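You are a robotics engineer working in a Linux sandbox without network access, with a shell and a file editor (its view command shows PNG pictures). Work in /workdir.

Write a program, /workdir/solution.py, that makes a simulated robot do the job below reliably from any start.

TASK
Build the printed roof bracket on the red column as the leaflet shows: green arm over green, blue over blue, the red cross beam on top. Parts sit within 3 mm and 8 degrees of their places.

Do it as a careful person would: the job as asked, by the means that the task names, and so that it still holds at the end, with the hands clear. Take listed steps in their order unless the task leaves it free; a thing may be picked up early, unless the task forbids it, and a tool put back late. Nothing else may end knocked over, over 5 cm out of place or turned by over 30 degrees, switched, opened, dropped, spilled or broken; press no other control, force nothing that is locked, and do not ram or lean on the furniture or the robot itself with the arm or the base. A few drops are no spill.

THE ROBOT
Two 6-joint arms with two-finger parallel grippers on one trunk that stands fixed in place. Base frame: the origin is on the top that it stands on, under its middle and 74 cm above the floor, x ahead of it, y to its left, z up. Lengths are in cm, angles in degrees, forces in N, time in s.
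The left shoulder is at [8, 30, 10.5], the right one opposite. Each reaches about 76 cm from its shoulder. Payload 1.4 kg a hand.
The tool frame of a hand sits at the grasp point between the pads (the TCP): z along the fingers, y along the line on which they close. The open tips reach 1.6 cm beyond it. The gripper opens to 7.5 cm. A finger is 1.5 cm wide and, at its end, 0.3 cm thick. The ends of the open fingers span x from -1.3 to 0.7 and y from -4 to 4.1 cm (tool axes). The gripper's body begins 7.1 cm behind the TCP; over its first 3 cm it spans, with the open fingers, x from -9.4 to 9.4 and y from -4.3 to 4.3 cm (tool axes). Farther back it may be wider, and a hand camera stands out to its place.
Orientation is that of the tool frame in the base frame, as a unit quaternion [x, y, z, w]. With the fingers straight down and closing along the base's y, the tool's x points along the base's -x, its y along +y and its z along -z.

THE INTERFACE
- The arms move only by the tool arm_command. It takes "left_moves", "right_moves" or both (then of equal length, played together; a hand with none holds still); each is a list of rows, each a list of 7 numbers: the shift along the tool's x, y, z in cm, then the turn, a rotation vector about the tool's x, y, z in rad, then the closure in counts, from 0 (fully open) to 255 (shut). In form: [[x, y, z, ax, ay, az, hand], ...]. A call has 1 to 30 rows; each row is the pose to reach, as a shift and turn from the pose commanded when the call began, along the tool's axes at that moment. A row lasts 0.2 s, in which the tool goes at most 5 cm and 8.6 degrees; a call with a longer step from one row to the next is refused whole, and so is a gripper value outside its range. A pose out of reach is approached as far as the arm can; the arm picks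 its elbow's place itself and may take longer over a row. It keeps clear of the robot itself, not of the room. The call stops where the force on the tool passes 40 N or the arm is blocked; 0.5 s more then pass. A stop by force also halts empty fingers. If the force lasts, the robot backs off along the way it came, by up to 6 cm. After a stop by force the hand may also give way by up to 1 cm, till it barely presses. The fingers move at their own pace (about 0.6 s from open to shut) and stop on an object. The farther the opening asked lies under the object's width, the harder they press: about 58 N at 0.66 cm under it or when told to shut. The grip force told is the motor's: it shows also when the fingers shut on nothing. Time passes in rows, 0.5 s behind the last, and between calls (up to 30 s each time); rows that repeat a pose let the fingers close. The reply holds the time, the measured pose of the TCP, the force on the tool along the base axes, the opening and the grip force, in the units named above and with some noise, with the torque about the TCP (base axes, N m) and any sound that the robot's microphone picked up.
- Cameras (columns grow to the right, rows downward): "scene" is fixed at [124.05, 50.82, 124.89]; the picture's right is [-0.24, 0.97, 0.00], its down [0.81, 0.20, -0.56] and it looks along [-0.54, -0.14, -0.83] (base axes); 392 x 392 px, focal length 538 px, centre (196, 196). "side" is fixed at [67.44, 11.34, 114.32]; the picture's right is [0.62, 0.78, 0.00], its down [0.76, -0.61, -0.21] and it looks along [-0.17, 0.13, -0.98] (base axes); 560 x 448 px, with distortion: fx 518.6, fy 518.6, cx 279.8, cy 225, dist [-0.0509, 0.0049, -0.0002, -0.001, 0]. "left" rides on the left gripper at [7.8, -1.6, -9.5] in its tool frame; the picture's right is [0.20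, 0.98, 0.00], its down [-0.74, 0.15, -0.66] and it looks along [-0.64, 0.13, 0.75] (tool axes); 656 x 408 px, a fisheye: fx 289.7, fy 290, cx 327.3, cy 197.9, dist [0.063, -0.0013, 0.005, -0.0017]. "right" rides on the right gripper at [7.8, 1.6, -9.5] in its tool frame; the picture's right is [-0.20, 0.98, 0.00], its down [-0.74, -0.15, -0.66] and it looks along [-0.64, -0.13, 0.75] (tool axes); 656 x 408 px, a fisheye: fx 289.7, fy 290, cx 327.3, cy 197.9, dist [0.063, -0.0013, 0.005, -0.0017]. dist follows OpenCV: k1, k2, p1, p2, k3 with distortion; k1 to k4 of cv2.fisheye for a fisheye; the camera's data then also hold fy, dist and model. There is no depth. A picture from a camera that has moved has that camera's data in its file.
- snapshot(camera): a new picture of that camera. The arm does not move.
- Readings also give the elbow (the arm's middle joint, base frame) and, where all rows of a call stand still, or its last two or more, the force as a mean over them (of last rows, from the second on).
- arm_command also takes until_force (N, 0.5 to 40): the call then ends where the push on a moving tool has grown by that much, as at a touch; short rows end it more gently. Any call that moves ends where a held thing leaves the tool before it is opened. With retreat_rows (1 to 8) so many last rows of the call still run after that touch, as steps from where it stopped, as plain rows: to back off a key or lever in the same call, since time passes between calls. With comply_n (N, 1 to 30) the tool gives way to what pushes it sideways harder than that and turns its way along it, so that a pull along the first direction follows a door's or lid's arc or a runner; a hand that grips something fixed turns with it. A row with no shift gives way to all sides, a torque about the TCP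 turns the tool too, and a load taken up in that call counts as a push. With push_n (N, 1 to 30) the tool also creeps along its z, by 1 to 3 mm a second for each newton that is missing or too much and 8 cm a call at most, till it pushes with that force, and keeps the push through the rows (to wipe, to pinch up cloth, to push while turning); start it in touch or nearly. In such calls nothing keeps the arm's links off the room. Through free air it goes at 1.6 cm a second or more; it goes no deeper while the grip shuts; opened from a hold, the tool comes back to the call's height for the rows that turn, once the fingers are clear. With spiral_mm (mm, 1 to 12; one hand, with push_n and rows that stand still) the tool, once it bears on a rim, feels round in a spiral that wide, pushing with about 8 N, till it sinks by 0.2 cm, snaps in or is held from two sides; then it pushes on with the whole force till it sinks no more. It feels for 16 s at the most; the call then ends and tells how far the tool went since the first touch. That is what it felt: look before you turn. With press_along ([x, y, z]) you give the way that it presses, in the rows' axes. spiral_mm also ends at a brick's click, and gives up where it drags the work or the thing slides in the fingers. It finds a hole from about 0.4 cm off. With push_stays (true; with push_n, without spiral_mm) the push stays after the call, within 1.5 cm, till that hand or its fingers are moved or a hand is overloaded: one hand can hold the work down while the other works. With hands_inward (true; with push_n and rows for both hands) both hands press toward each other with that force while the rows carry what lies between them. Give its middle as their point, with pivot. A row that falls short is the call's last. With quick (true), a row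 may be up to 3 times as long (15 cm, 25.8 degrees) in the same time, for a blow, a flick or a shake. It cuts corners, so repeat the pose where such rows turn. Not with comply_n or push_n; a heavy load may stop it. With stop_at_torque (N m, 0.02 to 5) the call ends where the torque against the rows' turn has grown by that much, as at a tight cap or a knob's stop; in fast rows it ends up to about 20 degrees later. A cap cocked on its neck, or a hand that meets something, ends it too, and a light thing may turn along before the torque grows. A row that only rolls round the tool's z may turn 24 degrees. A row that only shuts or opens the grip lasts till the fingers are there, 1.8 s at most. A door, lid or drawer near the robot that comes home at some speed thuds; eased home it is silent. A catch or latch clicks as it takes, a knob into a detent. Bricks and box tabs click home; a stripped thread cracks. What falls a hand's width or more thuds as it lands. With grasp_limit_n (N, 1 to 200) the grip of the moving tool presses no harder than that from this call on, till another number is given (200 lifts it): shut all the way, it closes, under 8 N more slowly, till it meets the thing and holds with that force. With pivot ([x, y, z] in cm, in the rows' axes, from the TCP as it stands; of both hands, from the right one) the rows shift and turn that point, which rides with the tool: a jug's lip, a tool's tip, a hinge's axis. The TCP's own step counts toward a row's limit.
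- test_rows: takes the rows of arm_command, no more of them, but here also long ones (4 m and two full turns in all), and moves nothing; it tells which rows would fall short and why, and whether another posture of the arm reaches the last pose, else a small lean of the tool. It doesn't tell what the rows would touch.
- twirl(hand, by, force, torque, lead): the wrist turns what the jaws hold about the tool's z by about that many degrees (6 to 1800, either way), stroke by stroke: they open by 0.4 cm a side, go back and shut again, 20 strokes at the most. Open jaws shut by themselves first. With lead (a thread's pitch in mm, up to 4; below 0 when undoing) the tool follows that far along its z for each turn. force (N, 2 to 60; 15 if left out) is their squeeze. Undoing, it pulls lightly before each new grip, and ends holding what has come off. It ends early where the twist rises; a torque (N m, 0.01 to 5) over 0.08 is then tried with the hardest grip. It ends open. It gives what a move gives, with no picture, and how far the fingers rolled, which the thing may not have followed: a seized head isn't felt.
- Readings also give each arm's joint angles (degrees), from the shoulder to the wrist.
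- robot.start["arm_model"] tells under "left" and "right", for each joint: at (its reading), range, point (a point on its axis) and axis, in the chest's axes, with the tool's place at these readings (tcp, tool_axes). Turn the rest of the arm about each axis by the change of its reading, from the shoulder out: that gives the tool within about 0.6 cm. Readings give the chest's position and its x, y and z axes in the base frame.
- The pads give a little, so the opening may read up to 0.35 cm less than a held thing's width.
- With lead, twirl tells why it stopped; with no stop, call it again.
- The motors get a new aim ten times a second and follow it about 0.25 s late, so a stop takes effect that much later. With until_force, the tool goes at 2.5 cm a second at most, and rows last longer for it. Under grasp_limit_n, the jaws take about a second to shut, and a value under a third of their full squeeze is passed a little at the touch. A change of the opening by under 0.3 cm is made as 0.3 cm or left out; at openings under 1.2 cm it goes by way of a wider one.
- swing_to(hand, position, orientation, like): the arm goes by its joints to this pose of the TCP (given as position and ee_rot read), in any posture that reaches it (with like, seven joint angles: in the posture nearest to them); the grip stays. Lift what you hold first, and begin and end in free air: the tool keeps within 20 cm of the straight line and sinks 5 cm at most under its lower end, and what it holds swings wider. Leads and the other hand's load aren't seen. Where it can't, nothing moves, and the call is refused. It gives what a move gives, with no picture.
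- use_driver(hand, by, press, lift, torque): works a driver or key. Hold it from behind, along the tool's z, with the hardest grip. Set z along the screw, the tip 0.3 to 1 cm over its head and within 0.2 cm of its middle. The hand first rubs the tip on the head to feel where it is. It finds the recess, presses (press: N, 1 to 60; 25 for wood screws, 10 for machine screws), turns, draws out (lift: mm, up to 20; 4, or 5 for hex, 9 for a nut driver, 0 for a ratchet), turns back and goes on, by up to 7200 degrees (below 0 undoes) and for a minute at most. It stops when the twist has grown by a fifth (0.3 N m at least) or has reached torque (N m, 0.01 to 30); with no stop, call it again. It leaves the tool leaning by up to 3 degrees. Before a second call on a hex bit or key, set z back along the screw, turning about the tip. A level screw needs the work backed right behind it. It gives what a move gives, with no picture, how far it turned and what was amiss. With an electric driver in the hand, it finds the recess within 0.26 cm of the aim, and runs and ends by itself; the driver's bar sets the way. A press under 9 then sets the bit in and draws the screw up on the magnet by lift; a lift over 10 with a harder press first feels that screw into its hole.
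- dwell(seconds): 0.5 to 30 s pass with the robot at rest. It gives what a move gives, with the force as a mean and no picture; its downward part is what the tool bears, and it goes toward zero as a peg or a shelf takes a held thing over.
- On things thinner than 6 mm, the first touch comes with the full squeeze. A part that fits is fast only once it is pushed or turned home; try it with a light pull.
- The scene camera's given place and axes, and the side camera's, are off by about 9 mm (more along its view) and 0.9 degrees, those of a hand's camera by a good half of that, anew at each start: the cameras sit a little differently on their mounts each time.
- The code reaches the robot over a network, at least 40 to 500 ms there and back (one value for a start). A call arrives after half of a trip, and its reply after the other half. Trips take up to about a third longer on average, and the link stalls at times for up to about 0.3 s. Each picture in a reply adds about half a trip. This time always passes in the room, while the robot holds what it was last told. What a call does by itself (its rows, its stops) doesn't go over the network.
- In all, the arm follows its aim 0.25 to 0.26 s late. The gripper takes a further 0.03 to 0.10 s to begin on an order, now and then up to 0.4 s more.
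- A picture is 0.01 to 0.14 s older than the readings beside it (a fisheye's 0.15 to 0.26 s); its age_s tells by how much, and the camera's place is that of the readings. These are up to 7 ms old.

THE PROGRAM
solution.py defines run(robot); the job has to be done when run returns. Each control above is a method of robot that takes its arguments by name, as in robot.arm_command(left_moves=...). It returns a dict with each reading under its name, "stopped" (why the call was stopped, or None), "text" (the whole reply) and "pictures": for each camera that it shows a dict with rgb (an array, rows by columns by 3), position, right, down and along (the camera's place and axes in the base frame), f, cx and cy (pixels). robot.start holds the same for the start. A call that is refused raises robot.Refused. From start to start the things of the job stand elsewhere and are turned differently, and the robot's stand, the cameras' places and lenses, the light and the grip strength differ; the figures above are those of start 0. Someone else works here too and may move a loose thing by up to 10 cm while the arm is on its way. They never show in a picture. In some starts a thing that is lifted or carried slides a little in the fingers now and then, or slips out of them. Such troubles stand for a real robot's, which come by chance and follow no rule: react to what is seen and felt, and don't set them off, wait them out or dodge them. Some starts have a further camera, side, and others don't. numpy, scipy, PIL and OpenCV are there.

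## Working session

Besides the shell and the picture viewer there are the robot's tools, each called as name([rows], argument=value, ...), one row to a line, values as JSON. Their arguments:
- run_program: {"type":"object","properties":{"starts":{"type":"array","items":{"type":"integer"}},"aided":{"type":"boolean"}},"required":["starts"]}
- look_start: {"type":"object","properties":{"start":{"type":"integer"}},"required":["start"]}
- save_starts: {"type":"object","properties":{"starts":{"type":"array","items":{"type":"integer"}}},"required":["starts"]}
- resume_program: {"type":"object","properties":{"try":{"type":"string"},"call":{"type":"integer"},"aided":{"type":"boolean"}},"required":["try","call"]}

Start 0 reads:
time_s: 0.0
left_position: [39.8, 29.75, 11.75]
left_ee_rot: [-0.001, 1.0, -0.001, -0.009]
left_wrist_force: [-0.8, -0.1, 0.1]
left_torque: [0.0, 0.04, 0.0]
left_finger_gap: 7.51
left_grasp_force: 0.1
left_joint angles: [0.3, 25.7, 0.0, 74.9, 80.4, 89.8, 0.4]
left_elbow: [19.4, 29.9, 34.3]
right_position: [39.47, -29.72, 12.23]
right_ee_rot: [0.001, 1.0, 0.001, -0.021]
right_wrist_force: [0.1, 0.5, 0.3]
right_torque: [-0.01, -0.01, -0.01]
right_finger_gap: 7.51
right_grasp_force: 0.0
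right_joint angles: [0.3, 26.4, 0.0, 73.0, 83.0, 89.8, 0.4]
right_elbow: [19.7, -29.91, 34.2]
chest position: [-0.0, -0.0, 10.49]
chest axes: [[1.0, 0.0, 0.0], [0.0, 1.0, 0.0], [0.0, 0.0, 1.0]]
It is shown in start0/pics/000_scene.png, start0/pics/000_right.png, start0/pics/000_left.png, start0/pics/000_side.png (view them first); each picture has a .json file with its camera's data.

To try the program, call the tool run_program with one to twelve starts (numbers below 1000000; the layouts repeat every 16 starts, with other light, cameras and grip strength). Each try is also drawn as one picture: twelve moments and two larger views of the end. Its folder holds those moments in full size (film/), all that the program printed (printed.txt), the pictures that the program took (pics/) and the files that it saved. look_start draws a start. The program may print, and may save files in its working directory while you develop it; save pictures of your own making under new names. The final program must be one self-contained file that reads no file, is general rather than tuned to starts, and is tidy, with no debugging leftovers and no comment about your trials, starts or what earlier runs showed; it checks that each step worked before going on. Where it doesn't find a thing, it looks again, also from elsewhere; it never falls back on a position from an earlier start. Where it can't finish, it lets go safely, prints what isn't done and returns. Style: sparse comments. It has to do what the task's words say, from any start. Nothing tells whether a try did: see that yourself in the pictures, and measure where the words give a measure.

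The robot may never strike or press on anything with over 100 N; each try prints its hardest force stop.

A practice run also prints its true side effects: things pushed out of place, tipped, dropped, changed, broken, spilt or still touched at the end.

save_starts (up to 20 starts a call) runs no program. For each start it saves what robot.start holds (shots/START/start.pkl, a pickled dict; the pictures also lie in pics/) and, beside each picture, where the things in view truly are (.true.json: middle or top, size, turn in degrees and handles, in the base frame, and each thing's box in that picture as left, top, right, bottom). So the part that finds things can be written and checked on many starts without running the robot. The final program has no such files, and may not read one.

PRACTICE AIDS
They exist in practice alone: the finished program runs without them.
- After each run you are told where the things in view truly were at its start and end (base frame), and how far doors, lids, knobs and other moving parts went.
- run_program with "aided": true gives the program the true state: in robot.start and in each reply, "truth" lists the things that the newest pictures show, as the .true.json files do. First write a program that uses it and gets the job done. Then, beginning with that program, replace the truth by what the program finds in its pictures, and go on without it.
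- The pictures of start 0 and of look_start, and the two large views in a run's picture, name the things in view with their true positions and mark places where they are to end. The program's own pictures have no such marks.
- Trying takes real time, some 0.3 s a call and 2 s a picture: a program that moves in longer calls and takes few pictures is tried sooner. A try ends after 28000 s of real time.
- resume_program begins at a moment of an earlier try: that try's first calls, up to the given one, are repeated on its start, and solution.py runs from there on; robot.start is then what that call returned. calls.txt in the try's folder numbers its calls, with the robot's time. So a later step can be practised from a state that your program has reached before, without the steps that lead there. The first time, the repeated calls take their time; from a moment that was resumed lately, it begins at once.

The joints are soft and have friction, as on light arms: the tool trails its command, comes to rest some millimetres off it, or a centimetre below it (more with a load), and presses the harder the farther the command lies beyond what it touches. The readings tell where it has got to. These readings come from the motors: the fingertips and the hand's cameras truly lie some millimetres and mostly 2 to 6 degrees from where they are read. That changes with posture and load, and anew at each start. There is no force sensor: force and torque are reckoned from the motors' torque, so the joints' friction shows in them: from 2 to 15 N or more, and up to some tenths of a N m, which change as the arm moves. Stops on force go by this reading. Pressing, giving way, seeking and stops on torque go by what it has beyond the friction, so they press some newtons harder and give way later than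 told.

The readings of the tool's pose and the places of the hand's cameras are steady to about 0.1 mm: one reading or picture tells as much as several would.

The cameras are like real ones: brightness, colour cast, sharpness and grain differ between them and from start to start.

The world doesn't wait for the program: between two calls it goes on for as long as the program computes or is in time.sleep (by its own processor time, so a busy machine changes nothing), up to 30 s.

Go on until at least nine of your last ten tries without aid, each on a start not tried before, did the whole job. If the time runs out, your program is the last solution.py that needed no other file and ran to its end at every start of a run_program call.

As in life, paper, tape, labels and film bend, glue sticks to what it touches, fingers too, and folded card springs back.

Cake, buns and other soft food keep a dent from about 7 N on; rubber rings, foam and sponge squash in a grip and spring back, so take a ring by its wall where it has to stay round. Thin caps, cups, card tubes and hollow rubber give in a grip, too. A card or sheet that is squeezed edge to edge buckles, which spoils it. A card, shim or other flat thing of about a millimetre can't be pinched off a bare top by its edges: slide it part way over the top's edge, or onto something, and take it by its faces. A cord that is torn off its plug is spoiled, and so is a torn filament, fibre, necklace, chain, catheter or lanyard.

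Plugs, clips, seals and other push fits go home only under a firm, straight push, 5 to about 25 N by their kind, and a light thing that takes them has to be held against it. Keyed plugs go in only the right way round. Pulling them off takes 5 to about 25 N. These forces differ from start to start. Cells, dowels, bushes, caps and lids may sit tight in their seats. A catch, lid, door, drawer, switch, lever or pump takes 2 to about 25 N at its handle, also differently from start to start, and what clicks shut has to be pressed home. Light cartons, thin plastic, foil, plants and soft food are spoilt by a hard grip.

```bash
cd /workdir; ls -laR . | head -50; cat start0/pics/*.json; nproc; python3 -c "import cv2, scipy, numpy; print(cv2.__version__, scipy.__version__, numpy.__version__)"
```

```text
.:
total 16
drwxr-xr-x  4 agent agent 4096 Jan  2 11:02 .
drwxr-xr-x 22 root  root  4096 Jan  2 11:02 ..
drwxr-xr-x  2 agent agent 4096 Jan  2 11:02 pics
drwxr-xr-x  3 agent agent 4096 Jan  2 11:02 start0

./pics:
total 8
drwxr-xr-x 2 agent agent 4096 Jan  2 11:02 .
drwxr-xr-x 4 agent agent 4096 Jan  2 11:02 ..

./start0:
total 12
drwxr-xr-x 3 agent agent 4096 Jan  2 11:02 .
drwxr-xr-x 4 agent agent 4096 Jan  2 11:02 ..
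drwxr-xr-x 2 agent agent 4096 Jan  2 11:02 pics

./start0/pics:
total 1284
drwxr-xr-x 2 agent agent   4096 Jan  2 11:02 .
drwxr-xr-x 3 agent agent   4096 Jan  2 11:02 ..
-rw-r--r-- 1 agent agent    265 Jan  1  1970 000_left.json
-rw-r--r-- 1 agent agent 401345 Jan  1  1970 000_left.png
-rw-r--r-- 1 agent agent    270 Jan  1  1970 000_right.json
-rw-r--r-- 1 agent agent 304473 Jan  1  1970 000_right.png
-rw-r--r-- 1 agent agent    195 Jan  1  1970 000_scene.json
-rw-r--r-- 1 agent agent 268272 Jan  1  1970 000_scene.png
-rw-r--r-- 1 agent agent    273 Jan  1  1970 000_side.json
-rw-r--r-- 1 agent agent 310068 Jan  1  1970 000_side.png
{"position": [32.22, 27.96, 21.45], "right": [-0.2046, 0.9788, 0.0], "down": [0.749, 0.1565, 0.6439], "along": [0.6302, 0.1318, -0.7651], "f": 289.7, "cx": 327.3, "cy": 197.9, "fy": 290.0, "dist": [0.063, -0.0013, 0.005, -0.0017], "model": "fisheye", "age_s": 0.21}{"position": [31.97, -28.08, 22.0], "right": [0.2037, 0.979, -0.0064], "down": [0.7647, -0.155, 0.6255], "along": [0.6113, -0.1324, -0.7803], "f": 289.7, "cx": 327.3, "cy": 197.9, "fy": 290.0, "dist": [0.063, -0.0013, 0.005, -0.0017], "model": "fisheye", "age_s": 0.229}{"position": [124.05, 50.82, 124.89], "right": [-0.2432, 0.97, 0.0], "down": [0.8054, 0.2019, -0.5573], "along": [-0.5406, -0.1355, -0.8303], "f": 538.5, "cx": 196.0, "cy": 196.0, "age_s": 0.064}{"position": [67.44, 11.34, 114.32], "right": [0.6243, 0.7812, 0.0], "down": [0.763, -0.6097, -0.2149], "along": [-0.1679, 0.1342, -0.9766], "f": 518.6, "cx": 279.8, "cy": 225.0, "fy": 518.6, "dist": [-0.0509, 0.0049, -0.0002, -0.001, 0], "model": "radial", "age_s": 0.091}2
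4.12.0 1.16.1 2.3.5
```

View /workdir/start0/pics/000_scene.png

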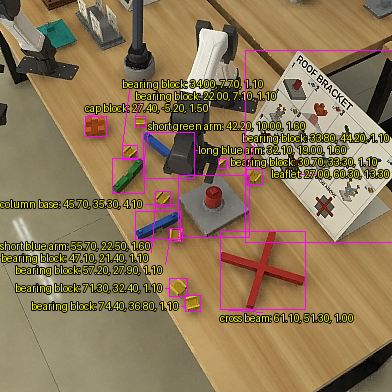

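View /workdir/start0/pics/000_side.png

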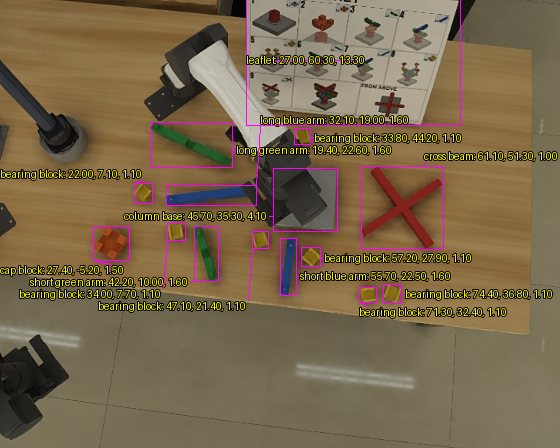

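View /workdir/start0/pics/000_left.png

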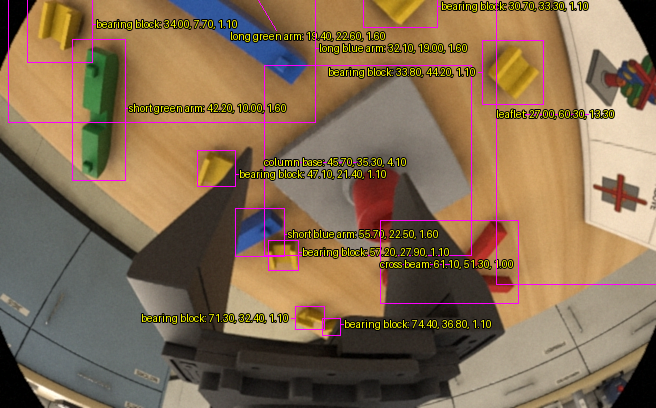

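View /workdir/start0/pics/000_right.png

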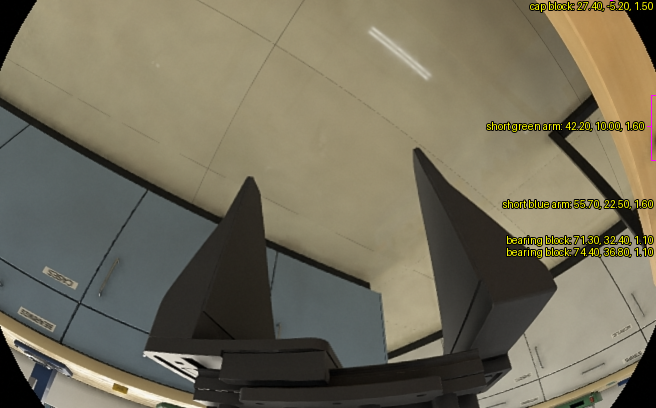

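save_starts(starts=[0,1,2,3,4,5,6,7,8,9,10,11,12,13,14,15])

```text
shots/0: start.pkl, pics/000_scene.true.json, pics/000_right.true.json, pics/000_left.true.json, pics/000_side.true.json
shots/1: start.pkl, pics/000_scene.true.json, pics/000_right.true.json, pics/000_left.true.json, pics/000_side.true.json
shots/2: start.pkl, pics/000_scene.true.json, pics/000_right.true.json, pics/000_left.true.json, pics/000_side.true.json
shots/3: start.pkl, pics/000_scene.true.json, pics/000_right.true.json, pics/000_left.true.json, pics/000_side.true.json
shots/4: start.pkl, pics/000_scene.true.json, pics/000_right.true.json, pics/000_left.true.json, pics/000_side.true.json
shots/5: start.pkl, pics/000_scene.true.json, pics/000_right.true.json, pics/000_left.true.json, pics/000_side.true.json
shots/6: start.pkl, pics/000_scene.true.json, pics/000_right.true.json, pics/000_left.true.json, pics/000_side.true.json
shots/7: start.pkl, pics/000_scene.true.json, pics/000_right.true.json, pics/000_left.true.json, pics/000_side.true.json
shots/8: start.pkl, pics/000_scene.true.json, pics/000_right.true.json, pics/000_left.true.json, pics/000_side.true.json
shots/9: start.pkl, pics/000_scene.true.json, pics/000_right.true.json, pics/000_left.true.json, pics/000_side.true.json
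shots/10: start.pkl, pics/000_scene.true.json, pics/000_right.true.json, pics/000_left.true.json, pics/000_side.true.json
shots/11: start.pkl, pics/000_scene.true.json, pics/000_right.true.json, pics/000_left.true.json, pics/000_side.true.json
shots/12: start.pkl, pics/000_scene.true.json, pics/000_right.true.json, pics/000_left.true.json, pics/000_side.true.json
shots/13: start.pkl, pics/000_scene.true.json, pics/000_right.true.json, pics/000_left.true.json, pics/000_side.true.json
shots/14: start.pkl, pics/000_scene.true.json, pics/000_right.true.json, pics/000_left.true.json, pics/000_side.true.json
shots/15: start.pkl, pics/000_scene.true.json, pics/000_right.true.json, pics/000_left.true.json, pics/000_side.true.json
```

look_start(start=1)

```text
time_s: 0.0
left_position: [39.72, 29.71, 11.31]
left_ee_rot: [0.0, 1.0, -0.002, -0.012]
left_wrist_force: [-0.4, 0.5, -0.1]
left_torque: [0.03, 0.02, 0.02]
left_finger_gap: 7.49
left_grasp_force: 0.0
left_joint angles: [0.4, 25.8, 0.0, 75.9, 79.7, 89.8, 0.4]
left_elbow: [19.5, 29.91, 34.29]
right_position: [39.76, -29.67, 11.98]
right_ee_rot: [0.0, 1.0, 0.002, -0.016]
right_wrist_force: [0.5, -0.2, 0.0]
right_torque: [0.01, 0.0, 0.02]
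right_finger_gap: 7.49
right_grasp_force: 0.1
right_joint angles: [0.4, 26.4, 0.0, 73.5, 81.9, 89.8, 0.4]
right_elbow: [19.7, -29.9, 34.11]
chest position: [0.0, 0.0, 10.49]
chest axes: [[1.0, 0.0, 0.0], [0.0, 1.0, 0.0], [0.0, 0.0, 1.0]]
pictures: runs/002_start1/pics/000_scene.png, runs/002_start1/pics/000_right.png, runs/002_start1/pics/000_left.png, runs/002_start1/pics/000_side.png
```

```bash
cd /workdir; ls -R runs shots/0; cat shots/0/pics/000_scene.true.json; echo; python3 -c "
import pickle
d=pickle.load(open('shots/0/start.pkl','rb'))
for k,v in d.items():
    if k!='pictures': print(k, v)
    else:
        for c,p in v.items(): print(c, {a:(b if a!='rgb' else b.shape) for a,b in p.items()})
"
```

```text
runs:
002_start1

runs/002_start1:
pics

runs/002_start1/pics:
000_left.json
000_left.png
000_right.json
000_right.png
000_scene.json
000_scene.png
000_side.json
000_side.png

shots/0:
pics
start.pkl

shots/0/pics:
000_left.json
000_left.png
000_left.true.json
000_right.json
000_right.png
000_right.true.json
000_scene.json
000_scene.png
000_scene.true.json
000_side.json
000_side.png
000_side.true.json
{"time_s": 0.0, "things": [{"name": "column base", "centre": [45.7, 35.3, 4.1], "size": [14.0, 14.0, 8.2], "yaw": 47.0, "tilt": 0, "foot_top_z": [0.0, 8.3], "box": [178, 175, 249, 237]}, {"name": "cap block", "centre": [27.4, -5.2, 1.5], "size": [5.6, 5.6, 3.0], "yaw": -67.0, "tilt": 0, "foot_top_z": [0.0, 3.0], "box": [85, 116, 106, 136]}, {"name": "short green arm", "centre": [42.2, 10.0, 1.6], "size": [12.4, 1.8, 3.1], "yaw": 160.0, "tilt": 0, "foot_top_z": [0.0, 3.1], "box": [112, 158, 144, 193]}, {"name": "short blue arm", "centre": [55.7, 22.5, 1.6], "size": [12.4, 1.8, 3.1], "yaw": 134.0, "tilt": 0, "foot_top_z": [0.0, 3.1], "box": [135, 211, 180, 239]},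 {"name": "bearing block", "centre": [22.0, 7.1, 1.1], "size": [3.0, 3.0, 2.1], "yaw": -74.0, "tilt": 0, "foot_top_z": [0.0, 2.1], "box": [135, 116, 145, 127]}, {"name": "bearing block", "centre": [34.0, 7.7, 1.1], "size": [3.0, 3.0, 2.1], "yaw": -26.0, "tilt": 0, "foot_top_z": [0.0, 2.1], "box": [122, 145, 137, 159]}, {"name": "bearing block", "centre": [47.1, 21.4, 1.1], "size": [3.0, 3.0, 2.1], "yaw": -22.0, "tilt": 0, "foot_top_z": [0.0, 2.1], "box": [155, 191, 170, 206]}, {"name": "bearing block", "centre": [30.7, 33.3, 1.1], "size": [3.0, 3.0, 2.1], "yaw": -31.0, "tilt": 0, "foot_top_z": [0.0, 2.1], "box": [218, 158, 226, 168]}, {"name": "long green arm", "centre": [19.4, 22.6, 1.6], "size": [20.4, 1.8, 3.1], "yaw": 25.0, "tilt": 0, "foot_top_z": [0.0, 3.1]}, {"name": "long blue arm", "centre": [32.1, 19.0, 1.6], "size": [20.4, 1.8, 3.1], "yaw": 59.0, "tilt": 0, "foot_top_z": [0.0, 3.1], "box": [143, 132, 194, 178]}, {"name": "bearing block", "centre": [57.2, 27.9, 1.1], "size": [3.0, 3.0, 2.1], "yaw": -170.0, "tilt": 0, "foot_top_z": [0.0, 2.1], "box": [169, 228, 182, 241]}, {"name": "bearing block", "centre": [33.8, 44.2, 1.1], "size": [3.0, 3.0, 2.1], "yaw": 157.0, "tilt": 0, "foot_top_z": [0.0, 2.1], "box": [246, 169, 262, 184]}, {"name": "bearing block", "centre": [74.4, 36.8, 1.1], "size": [3.0, 3.0, 2.1], "yaw": 119.0, "tilt": 0, "foot_top_z": [0.0, 2.1], "box": [185, 295, 200, 311]}, {"name": "bearing block", "centre": [71.3, 32.4, 1.1], "size": [3.0, 3.0, 2.1], "yaw": 58.0, "tilt": 0, "foot_top_z": [0.0, 2.1], "box": [169, 278, 187, 296]}, {"name": "cross beam", "centre": [61.1, 51.3, 1.0], "size": [21.6, 21.6, 2.0], "yaw": 85.0, "tilt": 0, "foot_top_z": [0.0, 2.0], "box": [220, 231, 305, 309]}, {"name": "leaflet", "centre": [27.0, 60.3, 13.3], "size": [42.0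, 19.3, 26.5], "yaw": 46.0, "tilt": 0, "foot_top_z": [0.0, 26.5], "box": [245, 50, 392, 242]}]}
stopped None
text time_s: 0.0
left_position: [39.8, 29.75, 11.75]
left_ee_rot: [-0.001, 1.0, -0.001, -0.009]
left_wrist_force: [-0.8, -0.1, 0.1]
left_torque: [0.0, 0.04, 0.0]
left_finger_gap: 7.51
left_grasp_force: 0.1
left_joint angles: [0.3, 25.7, 0.0, 74.9, 80.4, 89.8, 0.4]
left_elbow: [19.4, 29.9, 34.3]
right_position: [39.47, -29.72, 12.23]
right_ee_rot: [0.001, 1.0, 0.001, -0.021]
right_wrist_force: [0.1, 0.5, 0.3]
right_torque: [-0.01, -0.01, -0.01]
right_finger_gap: 7.51
right_grasp_force: 0.0
right_joint angles: [0.3, 26.4, 0.0, 73.0, 83.0, 89.8, 0.4]
right_elbow: [19.7, -29.91, 34.2]
chest position: [-0.0, -0.0, 10.49]
chest axes: [[1.0, 0.0, 0.0], [0.0, 1.0, 0.0], [0.0, 0.0, 1.0]]
time_s 0.0
left_position [39.8, 29.75, 11.75]
left_ee_rot [-0.001, 1.0, -0.001, -0.009]
left_wrist_force [-0.8, -0.1, 0.1]
left_torque [0.0, 0.04, 0.0]
left_finger_gap 7.51
left_grasp_force 0.1
left_joint angles [0.3, 25.7, 0.0, 74.9, 80.4, 89.8, 0.4]
left_elbow [19.4, 29.9, 34.3]
right_position [39.47, -29.72, 12.23]
right_ee_rot [0.001, 1.0, 0.001, -0.021]
right_wrist_force [0.1, 0.5, 0.3]
right_torque [-0.01, -0.01, -0.01]
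right_finger_gap 7.51
right_grasp_force 0.0
right_joint angles [0.3, 26.4, 0.0, 73.0, 83.0, 89.8, 0.4]
right_elbow [19.7, -29.91, 34.2]
chest position [-0.0, -0.0, 10.49]
chest axes [[1.0, 0.0, 0.0], [0.0, 1.0, 0.0], [0.0, 0.0, 1.0]]
scene {'position': array([124.05,  50.82, 124.89]), 'right': array([-0.2432,  0.97  ,  0.    ]), 'down': array([ 0.8054,  0.2019, -0.5573]), 'along': array([-0.5406, -0.1355, -0.8303]), 'f': 538.5, 'cx': 196.0, 'cy': 196.0, 'age_s': 0.064, 'rgb': (392, 392, 3)}
right {'position': array([ 31.97, -28.08,  22.  ]), 'right': array([ 0.2037,  0.979 , -0.0064]), 'down': array([ 0.7647, -0.155 ,  0.6255]), 'along': array([ 0.6113, -0.1324, -0.7803]), 'f': 289.7, 'cx': 327.3, 'cy': 197.9, 'fy': 290.0, 'dist': array([ 0.063 , -0.0013,  0.005 , -0.0017]), 'model': 'fisheye', 'age_s': 0.229, 'rgb': (408, 656, 3)}
left {'position': array([32.22, 27.96, 21.45]), 'right': array([-0.2046,  0.9788,  0.    ]), 'down': array([0.749 , 0.1565, 0.6439]), 'along': array([ 0.6302,  0.1318, -0.7651]), 'f': 289.7, 'cx': 327.3, 'cy': 197.9, 'fy': 290.0, 'dist': array([ 0.063 , -0.0013,  0.005 , -0.0017]), 'model': 'fisheye', 'age_s': 0.21, 'rgb': (408, 656, 3)}
side {'position': array([ 67.44,  11.34, 114.32]), 'right': array([0.6243, 0.7812, 0.    ]), 'down': array([ 0.763 , -0.6097, -0.2149]), 'along': array([-0.1679,  0.1342, -0.9766]), 'f': 518.6, 'cx': 279.8, 'cy': 225.0, 'fy': 518.6, 'dist': array([-0.0509,  0.0049, -0.0002, -0.001 ,  0.    ]), 'model': 'radial', 'age_s': 0.091, 'rgb': (448, 560, 3)}
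arm_model {'left': {'at': [0.28, 25.66, 0.0, 74.91, 80.38, 89.85, 0.36], 'range': [[-148.0, 173.0], [-88.0, 118.0], [0.0, 0.0], [2.0, 175.0], [-88.0, 88.0], [2.0, 178.0], [-118.0, 118.0]], 'point': [[6.0, 30.0, -4.09], [8.0, 29.99, 0.0], [8.0, 29.99, 0.0], [19.43, 29.93, 23.8], [44.61, 29.81, 25.21], [48.44, 29.79, 17.74], [44.43, 29.8, 14.28]], 'axis': [[0.0, 0.0, -1.0], [0.0049, 1.0, 0.0], [0.0, 0.0, 0.0], [0.0049, 1.0, 0.0], [0.0049, 1.0, 0.0], [0.9999, -0.0049, -0.0167], [0.0167, 0.0026, 0.9999]], 'slides': [False, False, False, False, False, False, False], 'tcp': [39.81, 29.76, 1.25], 'tool_axes': [[-0.9999, -0.0013, 0.0167], [-0.0014, 1.0, -0.0026], [-0.0167, -0.0026, -0.9999]]}, 'right': {'at': [0.32, 26.38, 0.0, 73.04, 82.96, 89.84, 0.4], 'range': [[-148.0, 173.0], [-88.0, 118.0], [0.0, 0.0], [2.0, 175.0], [-88.0, 88.0], [2.0, 178.0], [-118.0, 118.0]], 'point': [[6.0, -30.0, -4.09], [8.0, -29.99, 0.0], [8.0, -29.99, 0.0], [19.73, -29.92, 23.66], [44.88, -29.78, 25.57], [48.52, -29.76, 18.01], [44.43, -29.77, 14.65]], 'axis': [[0.0, 0.0, 1.0], [-0.0056, 1.0, 0.0], [0.0, 0.0, 0.0], [-0.0056, 1.0, 0.0], [-0.0056, 1.0, 0.0], [-0.9991, -0.0056, 0.0414], [-0.0415, 0.0026, -0.9991]], 'slides': [False, False, False, False, False, False, False], 'tcp': [39.49, -29.73, 1.74], 'tool_axes': [[-0.9991, 0.0014, 0.0415], [0.0015, 1.0, 0.0025], [-0.0415, 0.0026, -0.9991]]}}
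```

View /workdir/runs/002_start1/pics/000_scene.png

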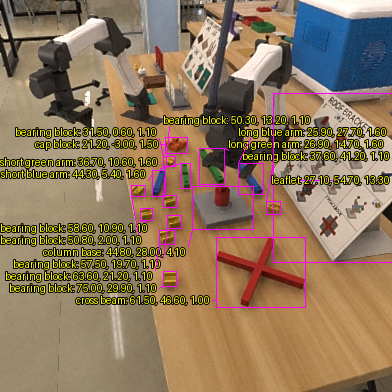

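View /workdir/runs/002_start1/pics/000_side.png

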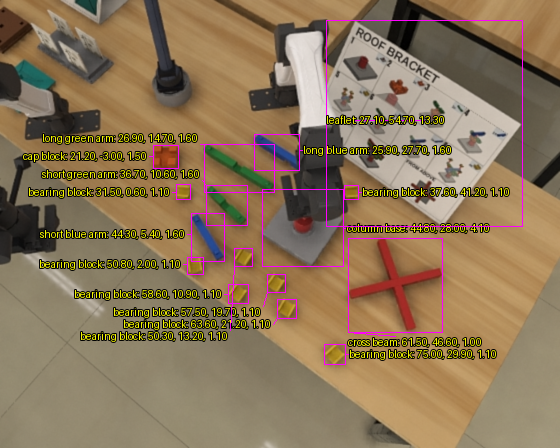

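```bash
cd /workdir; mkdir -p w; cat > w/ov.py <<'E'
import pickle, json, glob, numpy as np, cv2
T={}
for s in range(16):
    d=pickle.load(open(f'shots/{s}/start.pkl','rb'))
    th={}
    for f in glob.glob(f'shots/{s}/pics/*.true.json'):
        for t in json.load(open(f))['things']:
            th[(t['name'],tuple(t['centre']))]=t
    print('---',s, list(d['pictures']), d['left_position'], d['right_position'], d['chest position'])
    for c,p in d['pictures'].items():
        if c in('scene','side'): print('   ',c,p['position'],p['along'],p['f'],p['rgb'].shape,p.get('dist'))
    for k,t in sorted(th.items()):
        print('  ',t['name'],t['centre'],t['size'],t['yaw'],t['tilt'])
E
python3 w/ov.py > w/ov.txt; head -75 w/ov.txt; grep -A2 -e '^---' w/ov.txt | cut -c1-200
```

```text
--- 0 ['scene', 'right', 'left', 'side'] [39.8, 29.75, 11.75] [39.47, -29.72, 12.23] [-0.0, -0.0, 10.49]
    scene [124.05  50.82 124.89] [-0.5406 -0.1355 -0.8303] 538.5 (392, 392, 3) None
    side [ 67.44  11.34 114.32] [-0.1679  0.1342 -0.9766] 518.6 (448, 560, 3) [-0.0509  0.0049 -0.0002 -0.001   0.    ]
   bearing block [22.0, 7.1, 1.1] [3.0, 3.0, 2.1] -74.0 0
   bearing block [30.7, 33.3, 1.1] [3.0, 3.0, 2.1] -31.0 0
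   bearing block [33.8, 44.2, 1.1] [3.0, 3.0, 2.1] 157.0 0
   bearing block [34.0, 7.7, 1.1] [3.0, 3.0, 2.1] -26.0 0
   bearing block [47.1, 21.4, 1.1] [3.0, 3.0, 2.1] -22.0 0
   bearing block [57.2, 27.9, 1.1] [3.0, 3.0, 2.1] -170.0 0
   bearing block [71.3, 32.4, 1.1] [3.0, 3.0, 2.1] 58.0 0
   bearing block [74.4, 36.8, 1.1] [3.0, 3.0, 2.1] 119.0 0
   cap block [27.4, -5.2, 1.5] [5.6, 5.6, 3.0] -67.0 0
   column base [45.7, 35.3, 4.1] [14.0, 14.0, 8.2] 47.0 0
   cross beam [61.1, 51.3, 1.0] [21.6, 21.6, 2.0] 85.0 0
   leaflet [27.0, 60.3, 13.3] [42.0, 19.3, 26.5] 46.0 0
   long blue arm [32.1, 19.0, 1.6] [20.4, 1.8, 3.1] 59.0 0
   long green arm [19.4, 22.6, 1.6] [20.4, 1.8, 3.1] 25.0 0
   short blue arm [55.7, 22.5, 1.6] [12.4, 1.8, 3.1] 134.0 0
   short green arm [42.2, 10.0, 1.6] [12.4, 1.8, 3.1] 160.0 0
--- 1 ['scene', 'right', 'left', 'side'] [39.72, 29.71, 11.31] [39.76, -29.67, 11.98] [0.0, 0.0, 10.49]
    scene [122.34  64.04  68.89] [-0.6825 -0.4051 -0.6084] 368.3 (392, 392, 3) None
    side [ 88.23  16.01 109.83] [-0.3817  0.0536 -0.9227] 494.8 (448, 560, 3) [-0.0509  0.0049 -0.0002 -0.001   0.    ]
   bearing block [31.5, 0.6, 1.1] [3.0, 3.0, 2.1] -105.0 0
   bearing block [37.6, 41.2, 1.1] [3.0, 3.0, 2.1] -94.0 0
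   bearing block [50.3, 13.2, 1.1] [3.0, 3.0, 2.1] 141.0 0
   bearing block [50.8, 2.0, 1.1] [3.0, 3.0, 2.1] -176.0 0
   bearing block [57.5, 19.7, 1.1] [3.0, 3.0, 2.1] 138.0 0
   bearing block [58.6, 10.9, 1.1] [3.0, 3.0, 2.1] 137.0 0
   bearing block [63.6, 21.2, 1.1] [3.0, 3.0, 2.1] -38.0 0
   bearing block [75.0, 29.9, 1.1] [3.0, 3.0, 2.1] -57.0 0
   cap block [21.2, -3.0, 1.5] [5.6, 5.6, 3.0] 172.0 0
   column base [44.8, 28.0, 4.1] [14.0, 14.0, 8.2] 48.0 0
   cross beam [61.5, 46.6, 1.0] [21.6, 21.6, 2.0] 95.0 0
   leaflet [27.1, 54.7, 13.3] [42.0, 19.3, 26.5] 41.0 0
   long blue arm [25.9, 27.7, 1.6] [20.4, 1.8, 3.1] 46.0 0
   long green arm [26.9, 14.7, 1.6] [20.4, 1.8, 3.1] -132.0 0
   short blue arm [44.3, 5.4, 1.6] [12.4, 1.8, 3.1] 24.0 0
   short green arm [36.7, 10.6, 1.6] [12.4, 1.8, 3.1] -144.0 0
--- 2 ['scene', 'right', 'left', 'side'] [39.63, 29.69, 11.34] [39.7, -29.68, 12.04] [-0.02, 0.0, 10.5]
    scene [127.44  32.68 125.64] [-0.539  -0.0324 -0.8417] 486.8 (392, 392, 3) None
    side [ 51.57 -11.7  110.47] [-0.0394  0.3491 -0.9363] 439.5 (448, 560, 3) [-0.0509  0.0049 -0.0002 -0.001   0.    ]
   bearing block [20.7, -2.8, 1.1] [3.0, 3.0, 2.1] -121.0 0
   bearing block [29.0, 6.8, 1.1] [3.0, 3.0, 2.1] -37.0 0
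   bearing block [34.2, 3.3, 1.1] [3.0, 3.0, 2.1] -78.0 0
   bearing block [52.8, 22.3, 1.1] [3.0, 3.0, 2.1] 56.0 0
   bearing block [65.2, 27.3, 1.1] [3.0, 3.0, 2.1] -15.0 0
   bearing block [73.2, 38.7, 1.1] [3.0, 3.0, 2.1] 30.0 0
   bearing block [74.6, 56.1, 1.1] [3.0, 3.0, 2.1] 130.0 0
   bearing block [80.3, 44.2, 1.1] [3.0, 3.0, 2.1] -65.0 0
   cap block [17.4, 6.4, 1.5] [5.6, 5.6, 3.0] 159.0 0
   column base [45.7, 33.9, 4.1] [14.0, 14.0, 8.2] 45.0 0
   cross beam [59.9, 52.3, 1.0] [21.6, 21.6, 2.0] 93.0 0
   leaflet [28.1, 61.1, 13.3] [42.0, 19.3, 26.5] 51.0 0
   long blue arm [29.7, 22.6, 1.6] [20.4, 1.8, 3.1] 45.0 0
   long green arm [25.7, 29.1, 1.6] [20.4, 1.8, 3.1] -128.0 0
   short blue arm [44.9, 12.8, 1.6] [12.4, 1.8, 3.1] 22.0 0
   short green arm [35.1, 19.3, 1.6] [12.4, 1.8, 3.1] 27.0 0
--- 3 ['scene', 'right', 'left', 'side'] [39.65, 29.7, 11.29] [18.85, -62.76, 11.96] [0.01, -0.01, 10.48]
    scene [  71.78 -115.84   67.74] [-0.3649  0.7128 -0.5989] 419.5 (392, 392, 3) None
    side [ 23.18 -25.87 121.99] [ 0.1043 -0.0449 -0.9935] 404.3 (448, 560, 3) [-0.0509  0.0049 -0.0002 -0.001   0.    ]
   bearing block [15.5, -35.1, 1.1] [3.0, 3.0, 2.1] -132.0 0
   bearing block [18.6, -29.7, 1.1] [3.0, 3.0, 2.1] -48.0 0
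   bearing block [21.1, -40.2, 1.1] [3.0, 3.0, 2.1] 172.0 0
   bearing block [24.1, -9.7, 1.1] [3.0, 3.0, 2.1] -109.0 0
   bearing block [24.9, -52.0, 1.1] [3.0, 3.0, 2.1] -94.0 0
   bearing block [31.7, -55.2, 1.1] [3.0, 3.0, 2.1] 79.0 0
   bearing block [38.9, -60.8, 1.1] [3.0, 3.0, 2.1] 108.0 0
   bearing block [56.2, -70.0, 1.1] [3.0, 3.0, 2.1] -151.0 0
   cap block [-0.1, -12.4, 1.5] [5.6, 5.6, 3.0] 157.0 0
   column base [32.6, -34.5, 4.1] [14.0, 14.0, 8.2] -47.0 0
   cross beam [52.6, -47.3, 1.0] [21.6, 21.6, 2.0] 9.0 0
   leaflet [56.5, -10.9, 13.3] [42.0, 19.3, 26.5] -43.0 0
   long blue arm [22.5, -17.3, 1.6] [20.4, 1.8, 3.1] -44.0 0
   long green arm [36.1, -18.8, 1.6] [20.4, 1.8, 3.1] -40.0 0
   short blue arm [18.1, -19.3, 1.6] [12.4, 1.8, 3.1] -47.0 0
--- 0 ['scene', 'right', 'left', 'side'] [39.8, 29.75, 11.75] [39.47, -29.72, 12.23] [-0.0, -0.0, 10.49]
    scene [124.05  50.82 124.89] [-0.5406 -0.1355 -0.8303] 538.5 (392, 392, 3) None
    side [ 67.44  11.34 114.32] [-0.1679  0.1342 -0.9766] 518.6 (448, 560, 3) [-0.0509  0.0049 -0.0002 -0.001   0.    ]
--
--- 1 ['scene', 'right', 'left', 'side'] [39.72, 29.71, 11.31] [39.76, -29.67, 11.98] [0.0, 0.0, 10.49]
    scene [122.34  64.04  68.89] [-0.6825 -0.4051 -0.6084] 368.3 (392, 392, 3) None
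    side [ 88.23  16.01 109.83] [-0.3817  0.0536 -0.9227] 494.8 (448, 560, 3) [-0.0509  0.0049 -0.0002 -0.001   0.    ]
--
--- 2 ['scene', 'right', 'left', 'side'] [39.63, 29.69, 11.34] [39.7, -29.68, 12.04] [-0.02, 0.0, 10.5]
    scene [127.44  32.68 125.64] [-0.539  -0.0324 -0.8417] 486.8 (392, 392, 3) None
    side [ 51.57 -11.7  110.47] [-0.0394  0.3491 -0.9363] 439.5 (448, 560, 3) [-0.0509  0.0049 -0.0002 -0.001   0.    ]
--
--- 3 ['scene', 'right', 'left', 'side'] [39.65, 29.7, 11.29] [18.85, -62.76, 11.96] [0.01, -0.01, 10.48]
    scene [  71.78 -115.84   67.74] [-0.3649  0.7128 -0.5989] 419.5 (392, 392, 3) None
    side [ 23.18 -25.87 121.99] [ 0.1043 -0.0449 -0.9935] 404.3 (448, 560, 3) [-0.0509  0.0049 -0.0002 -0.001   0.    ]
--
--- 4 ['scene', 'right', 'left', 'side'] [39.77, 29.69, 11.34] [39.85, -29.67, 11.99] [-0.0, -0.01, 10.5]
    scene [158.57  40.43  93.42] [-0.797  -0.0282 -0.6033] 538.5 (392, 392, 3) None
    side [ 81.5  -13.95 142.89] [-0.2597  0.3104 -0.9144] 563.8 (448, 560, 3) [-0.0509  0.0049 -0.0002 -0.001   0.    ]
--
--- 5 ['scene', 'right', 'left', 'side'] [39.7, 29.68, 11.39] [39.77, -29.75, 12.06] [0.0, 0.0, 10.51]
    scene [123.9   22.76  83.41] [-0.7044  0.0281 -0.7093] 344.8 (392, 392, 3) None
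    side [ 52.11 -20.03 146.1 ] [-0.0414  0.2885 -0.9566] 563.8 (448, 560, 3) [-0.0509  0.0049 -0.0002 -0.001   0.    ]
--
--- 6 ['scene', 'right', 'left', 'side'] [39.74, 29.66, 12.35] [39.77, -29.7, 11.67] [0.01, -0.0, 10.51]
    scene [133.76  43.87  82.07] [-0.7384 -0.0577 -0.6718] 372.7 (392, 392, 3) None
    side [105.75  24.08 147.26] [-0.3666  0.0855 -0.9265] 563.8 (448, 560, 3) [-0.0509  0.0049 -0.0002 -0.001   0.    ]
--
--- 7 ['scene', 'right', 'left', 'side'] [39.6, 29.72, 11.34] [39.76, -29.7, 12.0] [0.01, -0.0, 10.49]
    scene [119.34  48.05  88.38] [-0.6436 -0.1441 -0.7517] 383.2 (392, 392, 3) None
    side [ 69.02  18.54 117.11] [-0.1871  0.1199 -0.975 ] 534.9 (448, 560, 3) [-0.0509  0.0049 -0.0002 -0.001   0.    ]
--
--- 8 ['scene', 'right', 'left', 'side'] [39.74, 29.69, 11.2] [39.76, -29.68, 11.88] [-0.01, -0.0, 10.5]
    scene [125.24  54.34  67.59] [-0.7465 -0.3158 -0.5856] 369.4 (392, 392, 3) None
    side [103.59  19.52 138.79] [-0.3884  0.0193 -0.9213] 563.8 (448, 560, 3) [-0.0509  0.0049 -0.0002 -0.001   0.    ]
--
--- 9 ['scene', 'right', 'left', 'side'] [39.7, 29.68, 11.32] [39.73, -29.69, 12.01] [0.0, -0.01, 10.5]
    scene [ 50.15 -49.34  89.18] [-0.045   0.6734 -0.7379] 497.5 (392, 392, 3) None
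    side [ 61.13   2.84 115.18] [-0.0996  0.1367 -0.9856] 443.6 (448, 560, 3) [-0.0509  0.0049 -0.0002 -0.001   0.    ]
--
--- 10 ['scene', 'right', 'left', 'side'] [39.72, 29.68, 12.53] [15.89, -54.12, 12.61] [-0.01, 0.01, 10.49]
    scene [ 42.76 -95.85 105.6 ] [-0.0077  0.4957 -0.8684] 381.5 (392, 392, 3) None
    side [ 40.44  -1.72 121.17] [-0.0286 -0.3183 -0.9475] 539.9 (448, 560, 3) [-0.0509  0.0049 -0.0002 -0.001   0.    ]
--
--- 11 ['scene', 'right', 'left', 'side'] [39.78, 29.69, 10.11] [18.7, -62.74, 12.08] [-0.01, -0.01, 10.49]
    scene [  53.63 -109.21   78.52] [-0.2196  0.6708 -0.7084] 382.7 (392, 392, 3) None
    side [ 22.07 -62.18 113.81] [ 0.0331  0.325  -0.9451] 399.7 (448, 560, 3) [-0.0509  0.0049 -0.0002 -0.001   0.    ]
--
--- 12 ['scene', 'right', 'left', 'side'] [39.68, 29.73, 11.34] [39.73, -29.74, 12.05] [0.01, -0.01, 10.52]
    scene [151.97  31.93 104.54] [-0.74   -0.0182 -0.6724] 496.7 (392, 392, 3) None
    side [ 55.35  -5.24 113.82] [-0.0877  0.2555 -0.9628] 478.8 (448, 560, 3) [-0.0509  0.0049 -0.0002 -0.001   0.    ]
--
--- 13 ['scene', 'right', 'left', 'side'] [39.83, 29.71, 11.32] [18.73, -62.76, 11.98] [-0.0, 0.0, 10.49]
    scene [ 35.93 -93.25  99.37] [ 0.0303  0.5118 -0.8585] 414.7 (392, 392, 3) None
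    side [ 50.8   10.27 113.63] [-0.084  -0.4244 -0.9016] 563.8 (448, 560, 3) [-0.0509  0.0049 -0.0002 -0.001   0.    ]
--
--- 14 ['scene', 'right', 'left', 'side'] [39.74, 29.67, 11.23] [39.76, -29.75, 11.9] [-0.01, 0.0, 10.5]
    scene [160.47  42.97  85.69] [-0.81   -0.1551 -0.5656] 477.2 (392, 392, 3) None
    side [ 68.03 -10.87 147.35] [-0.1504  0.1863 -0.9709] 563.8 (448, 560, 3) [-0.0509  0.0049 -0.0002 -0.001   0.    ]
--
--- 15 ['scene', 'right', 'left', 'side'] [39.81, 29.7, 11.38] [39.69, -29.7, 12.08] [-0.01, -0.0, 10.51]
    scene [130.85  52.69  76.89] [-0.7526 -0.2311 -0.6165] 356.7 (392, 392, 3) None
    side [ 76.45  20.36 117.3 ] [-0.2758  0.0154 -0.9611] 453.1 (448, 560, 3) [-0.0509  0.0049 -0.0002 -0.001   0.    ]
```

```bash
cd /workdir; cat > w/mos.py <<'E'
import pickle, numpy as np, cv2
for cam in ['scene','side']:
  for part in range(2):
    ims=[]
    for s in range(part*8,part*8+8):
        d=pickle.load(open(f'shots/{s}/start.pkl','rb'))
        im=np.zeros((448,500,3),np.uint8)
        if cam in d['pictures']:
            r=d['pictures'][cam]['rgb']
            k=min(448/r.shape[0],500/r.shape[1])
            r=cv2.resize(r,None,fx=k,fy=k)
            im[:r.shape[0],:r.shape[1]]=r[:448,:500]
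        cv2.putText(im,str(s),(5,25),0,1,(255,255,0),2)
        ims.append(im)
    m=np.vstack([np.hstack(ims[i*4:i*4+4]) for i in range(2)])
    cv2.imwrite(f'w/mos_{cam}{part}.png',m[:,:,::-1])
E
python3 w/mos.py
```

```text
(no output)
```

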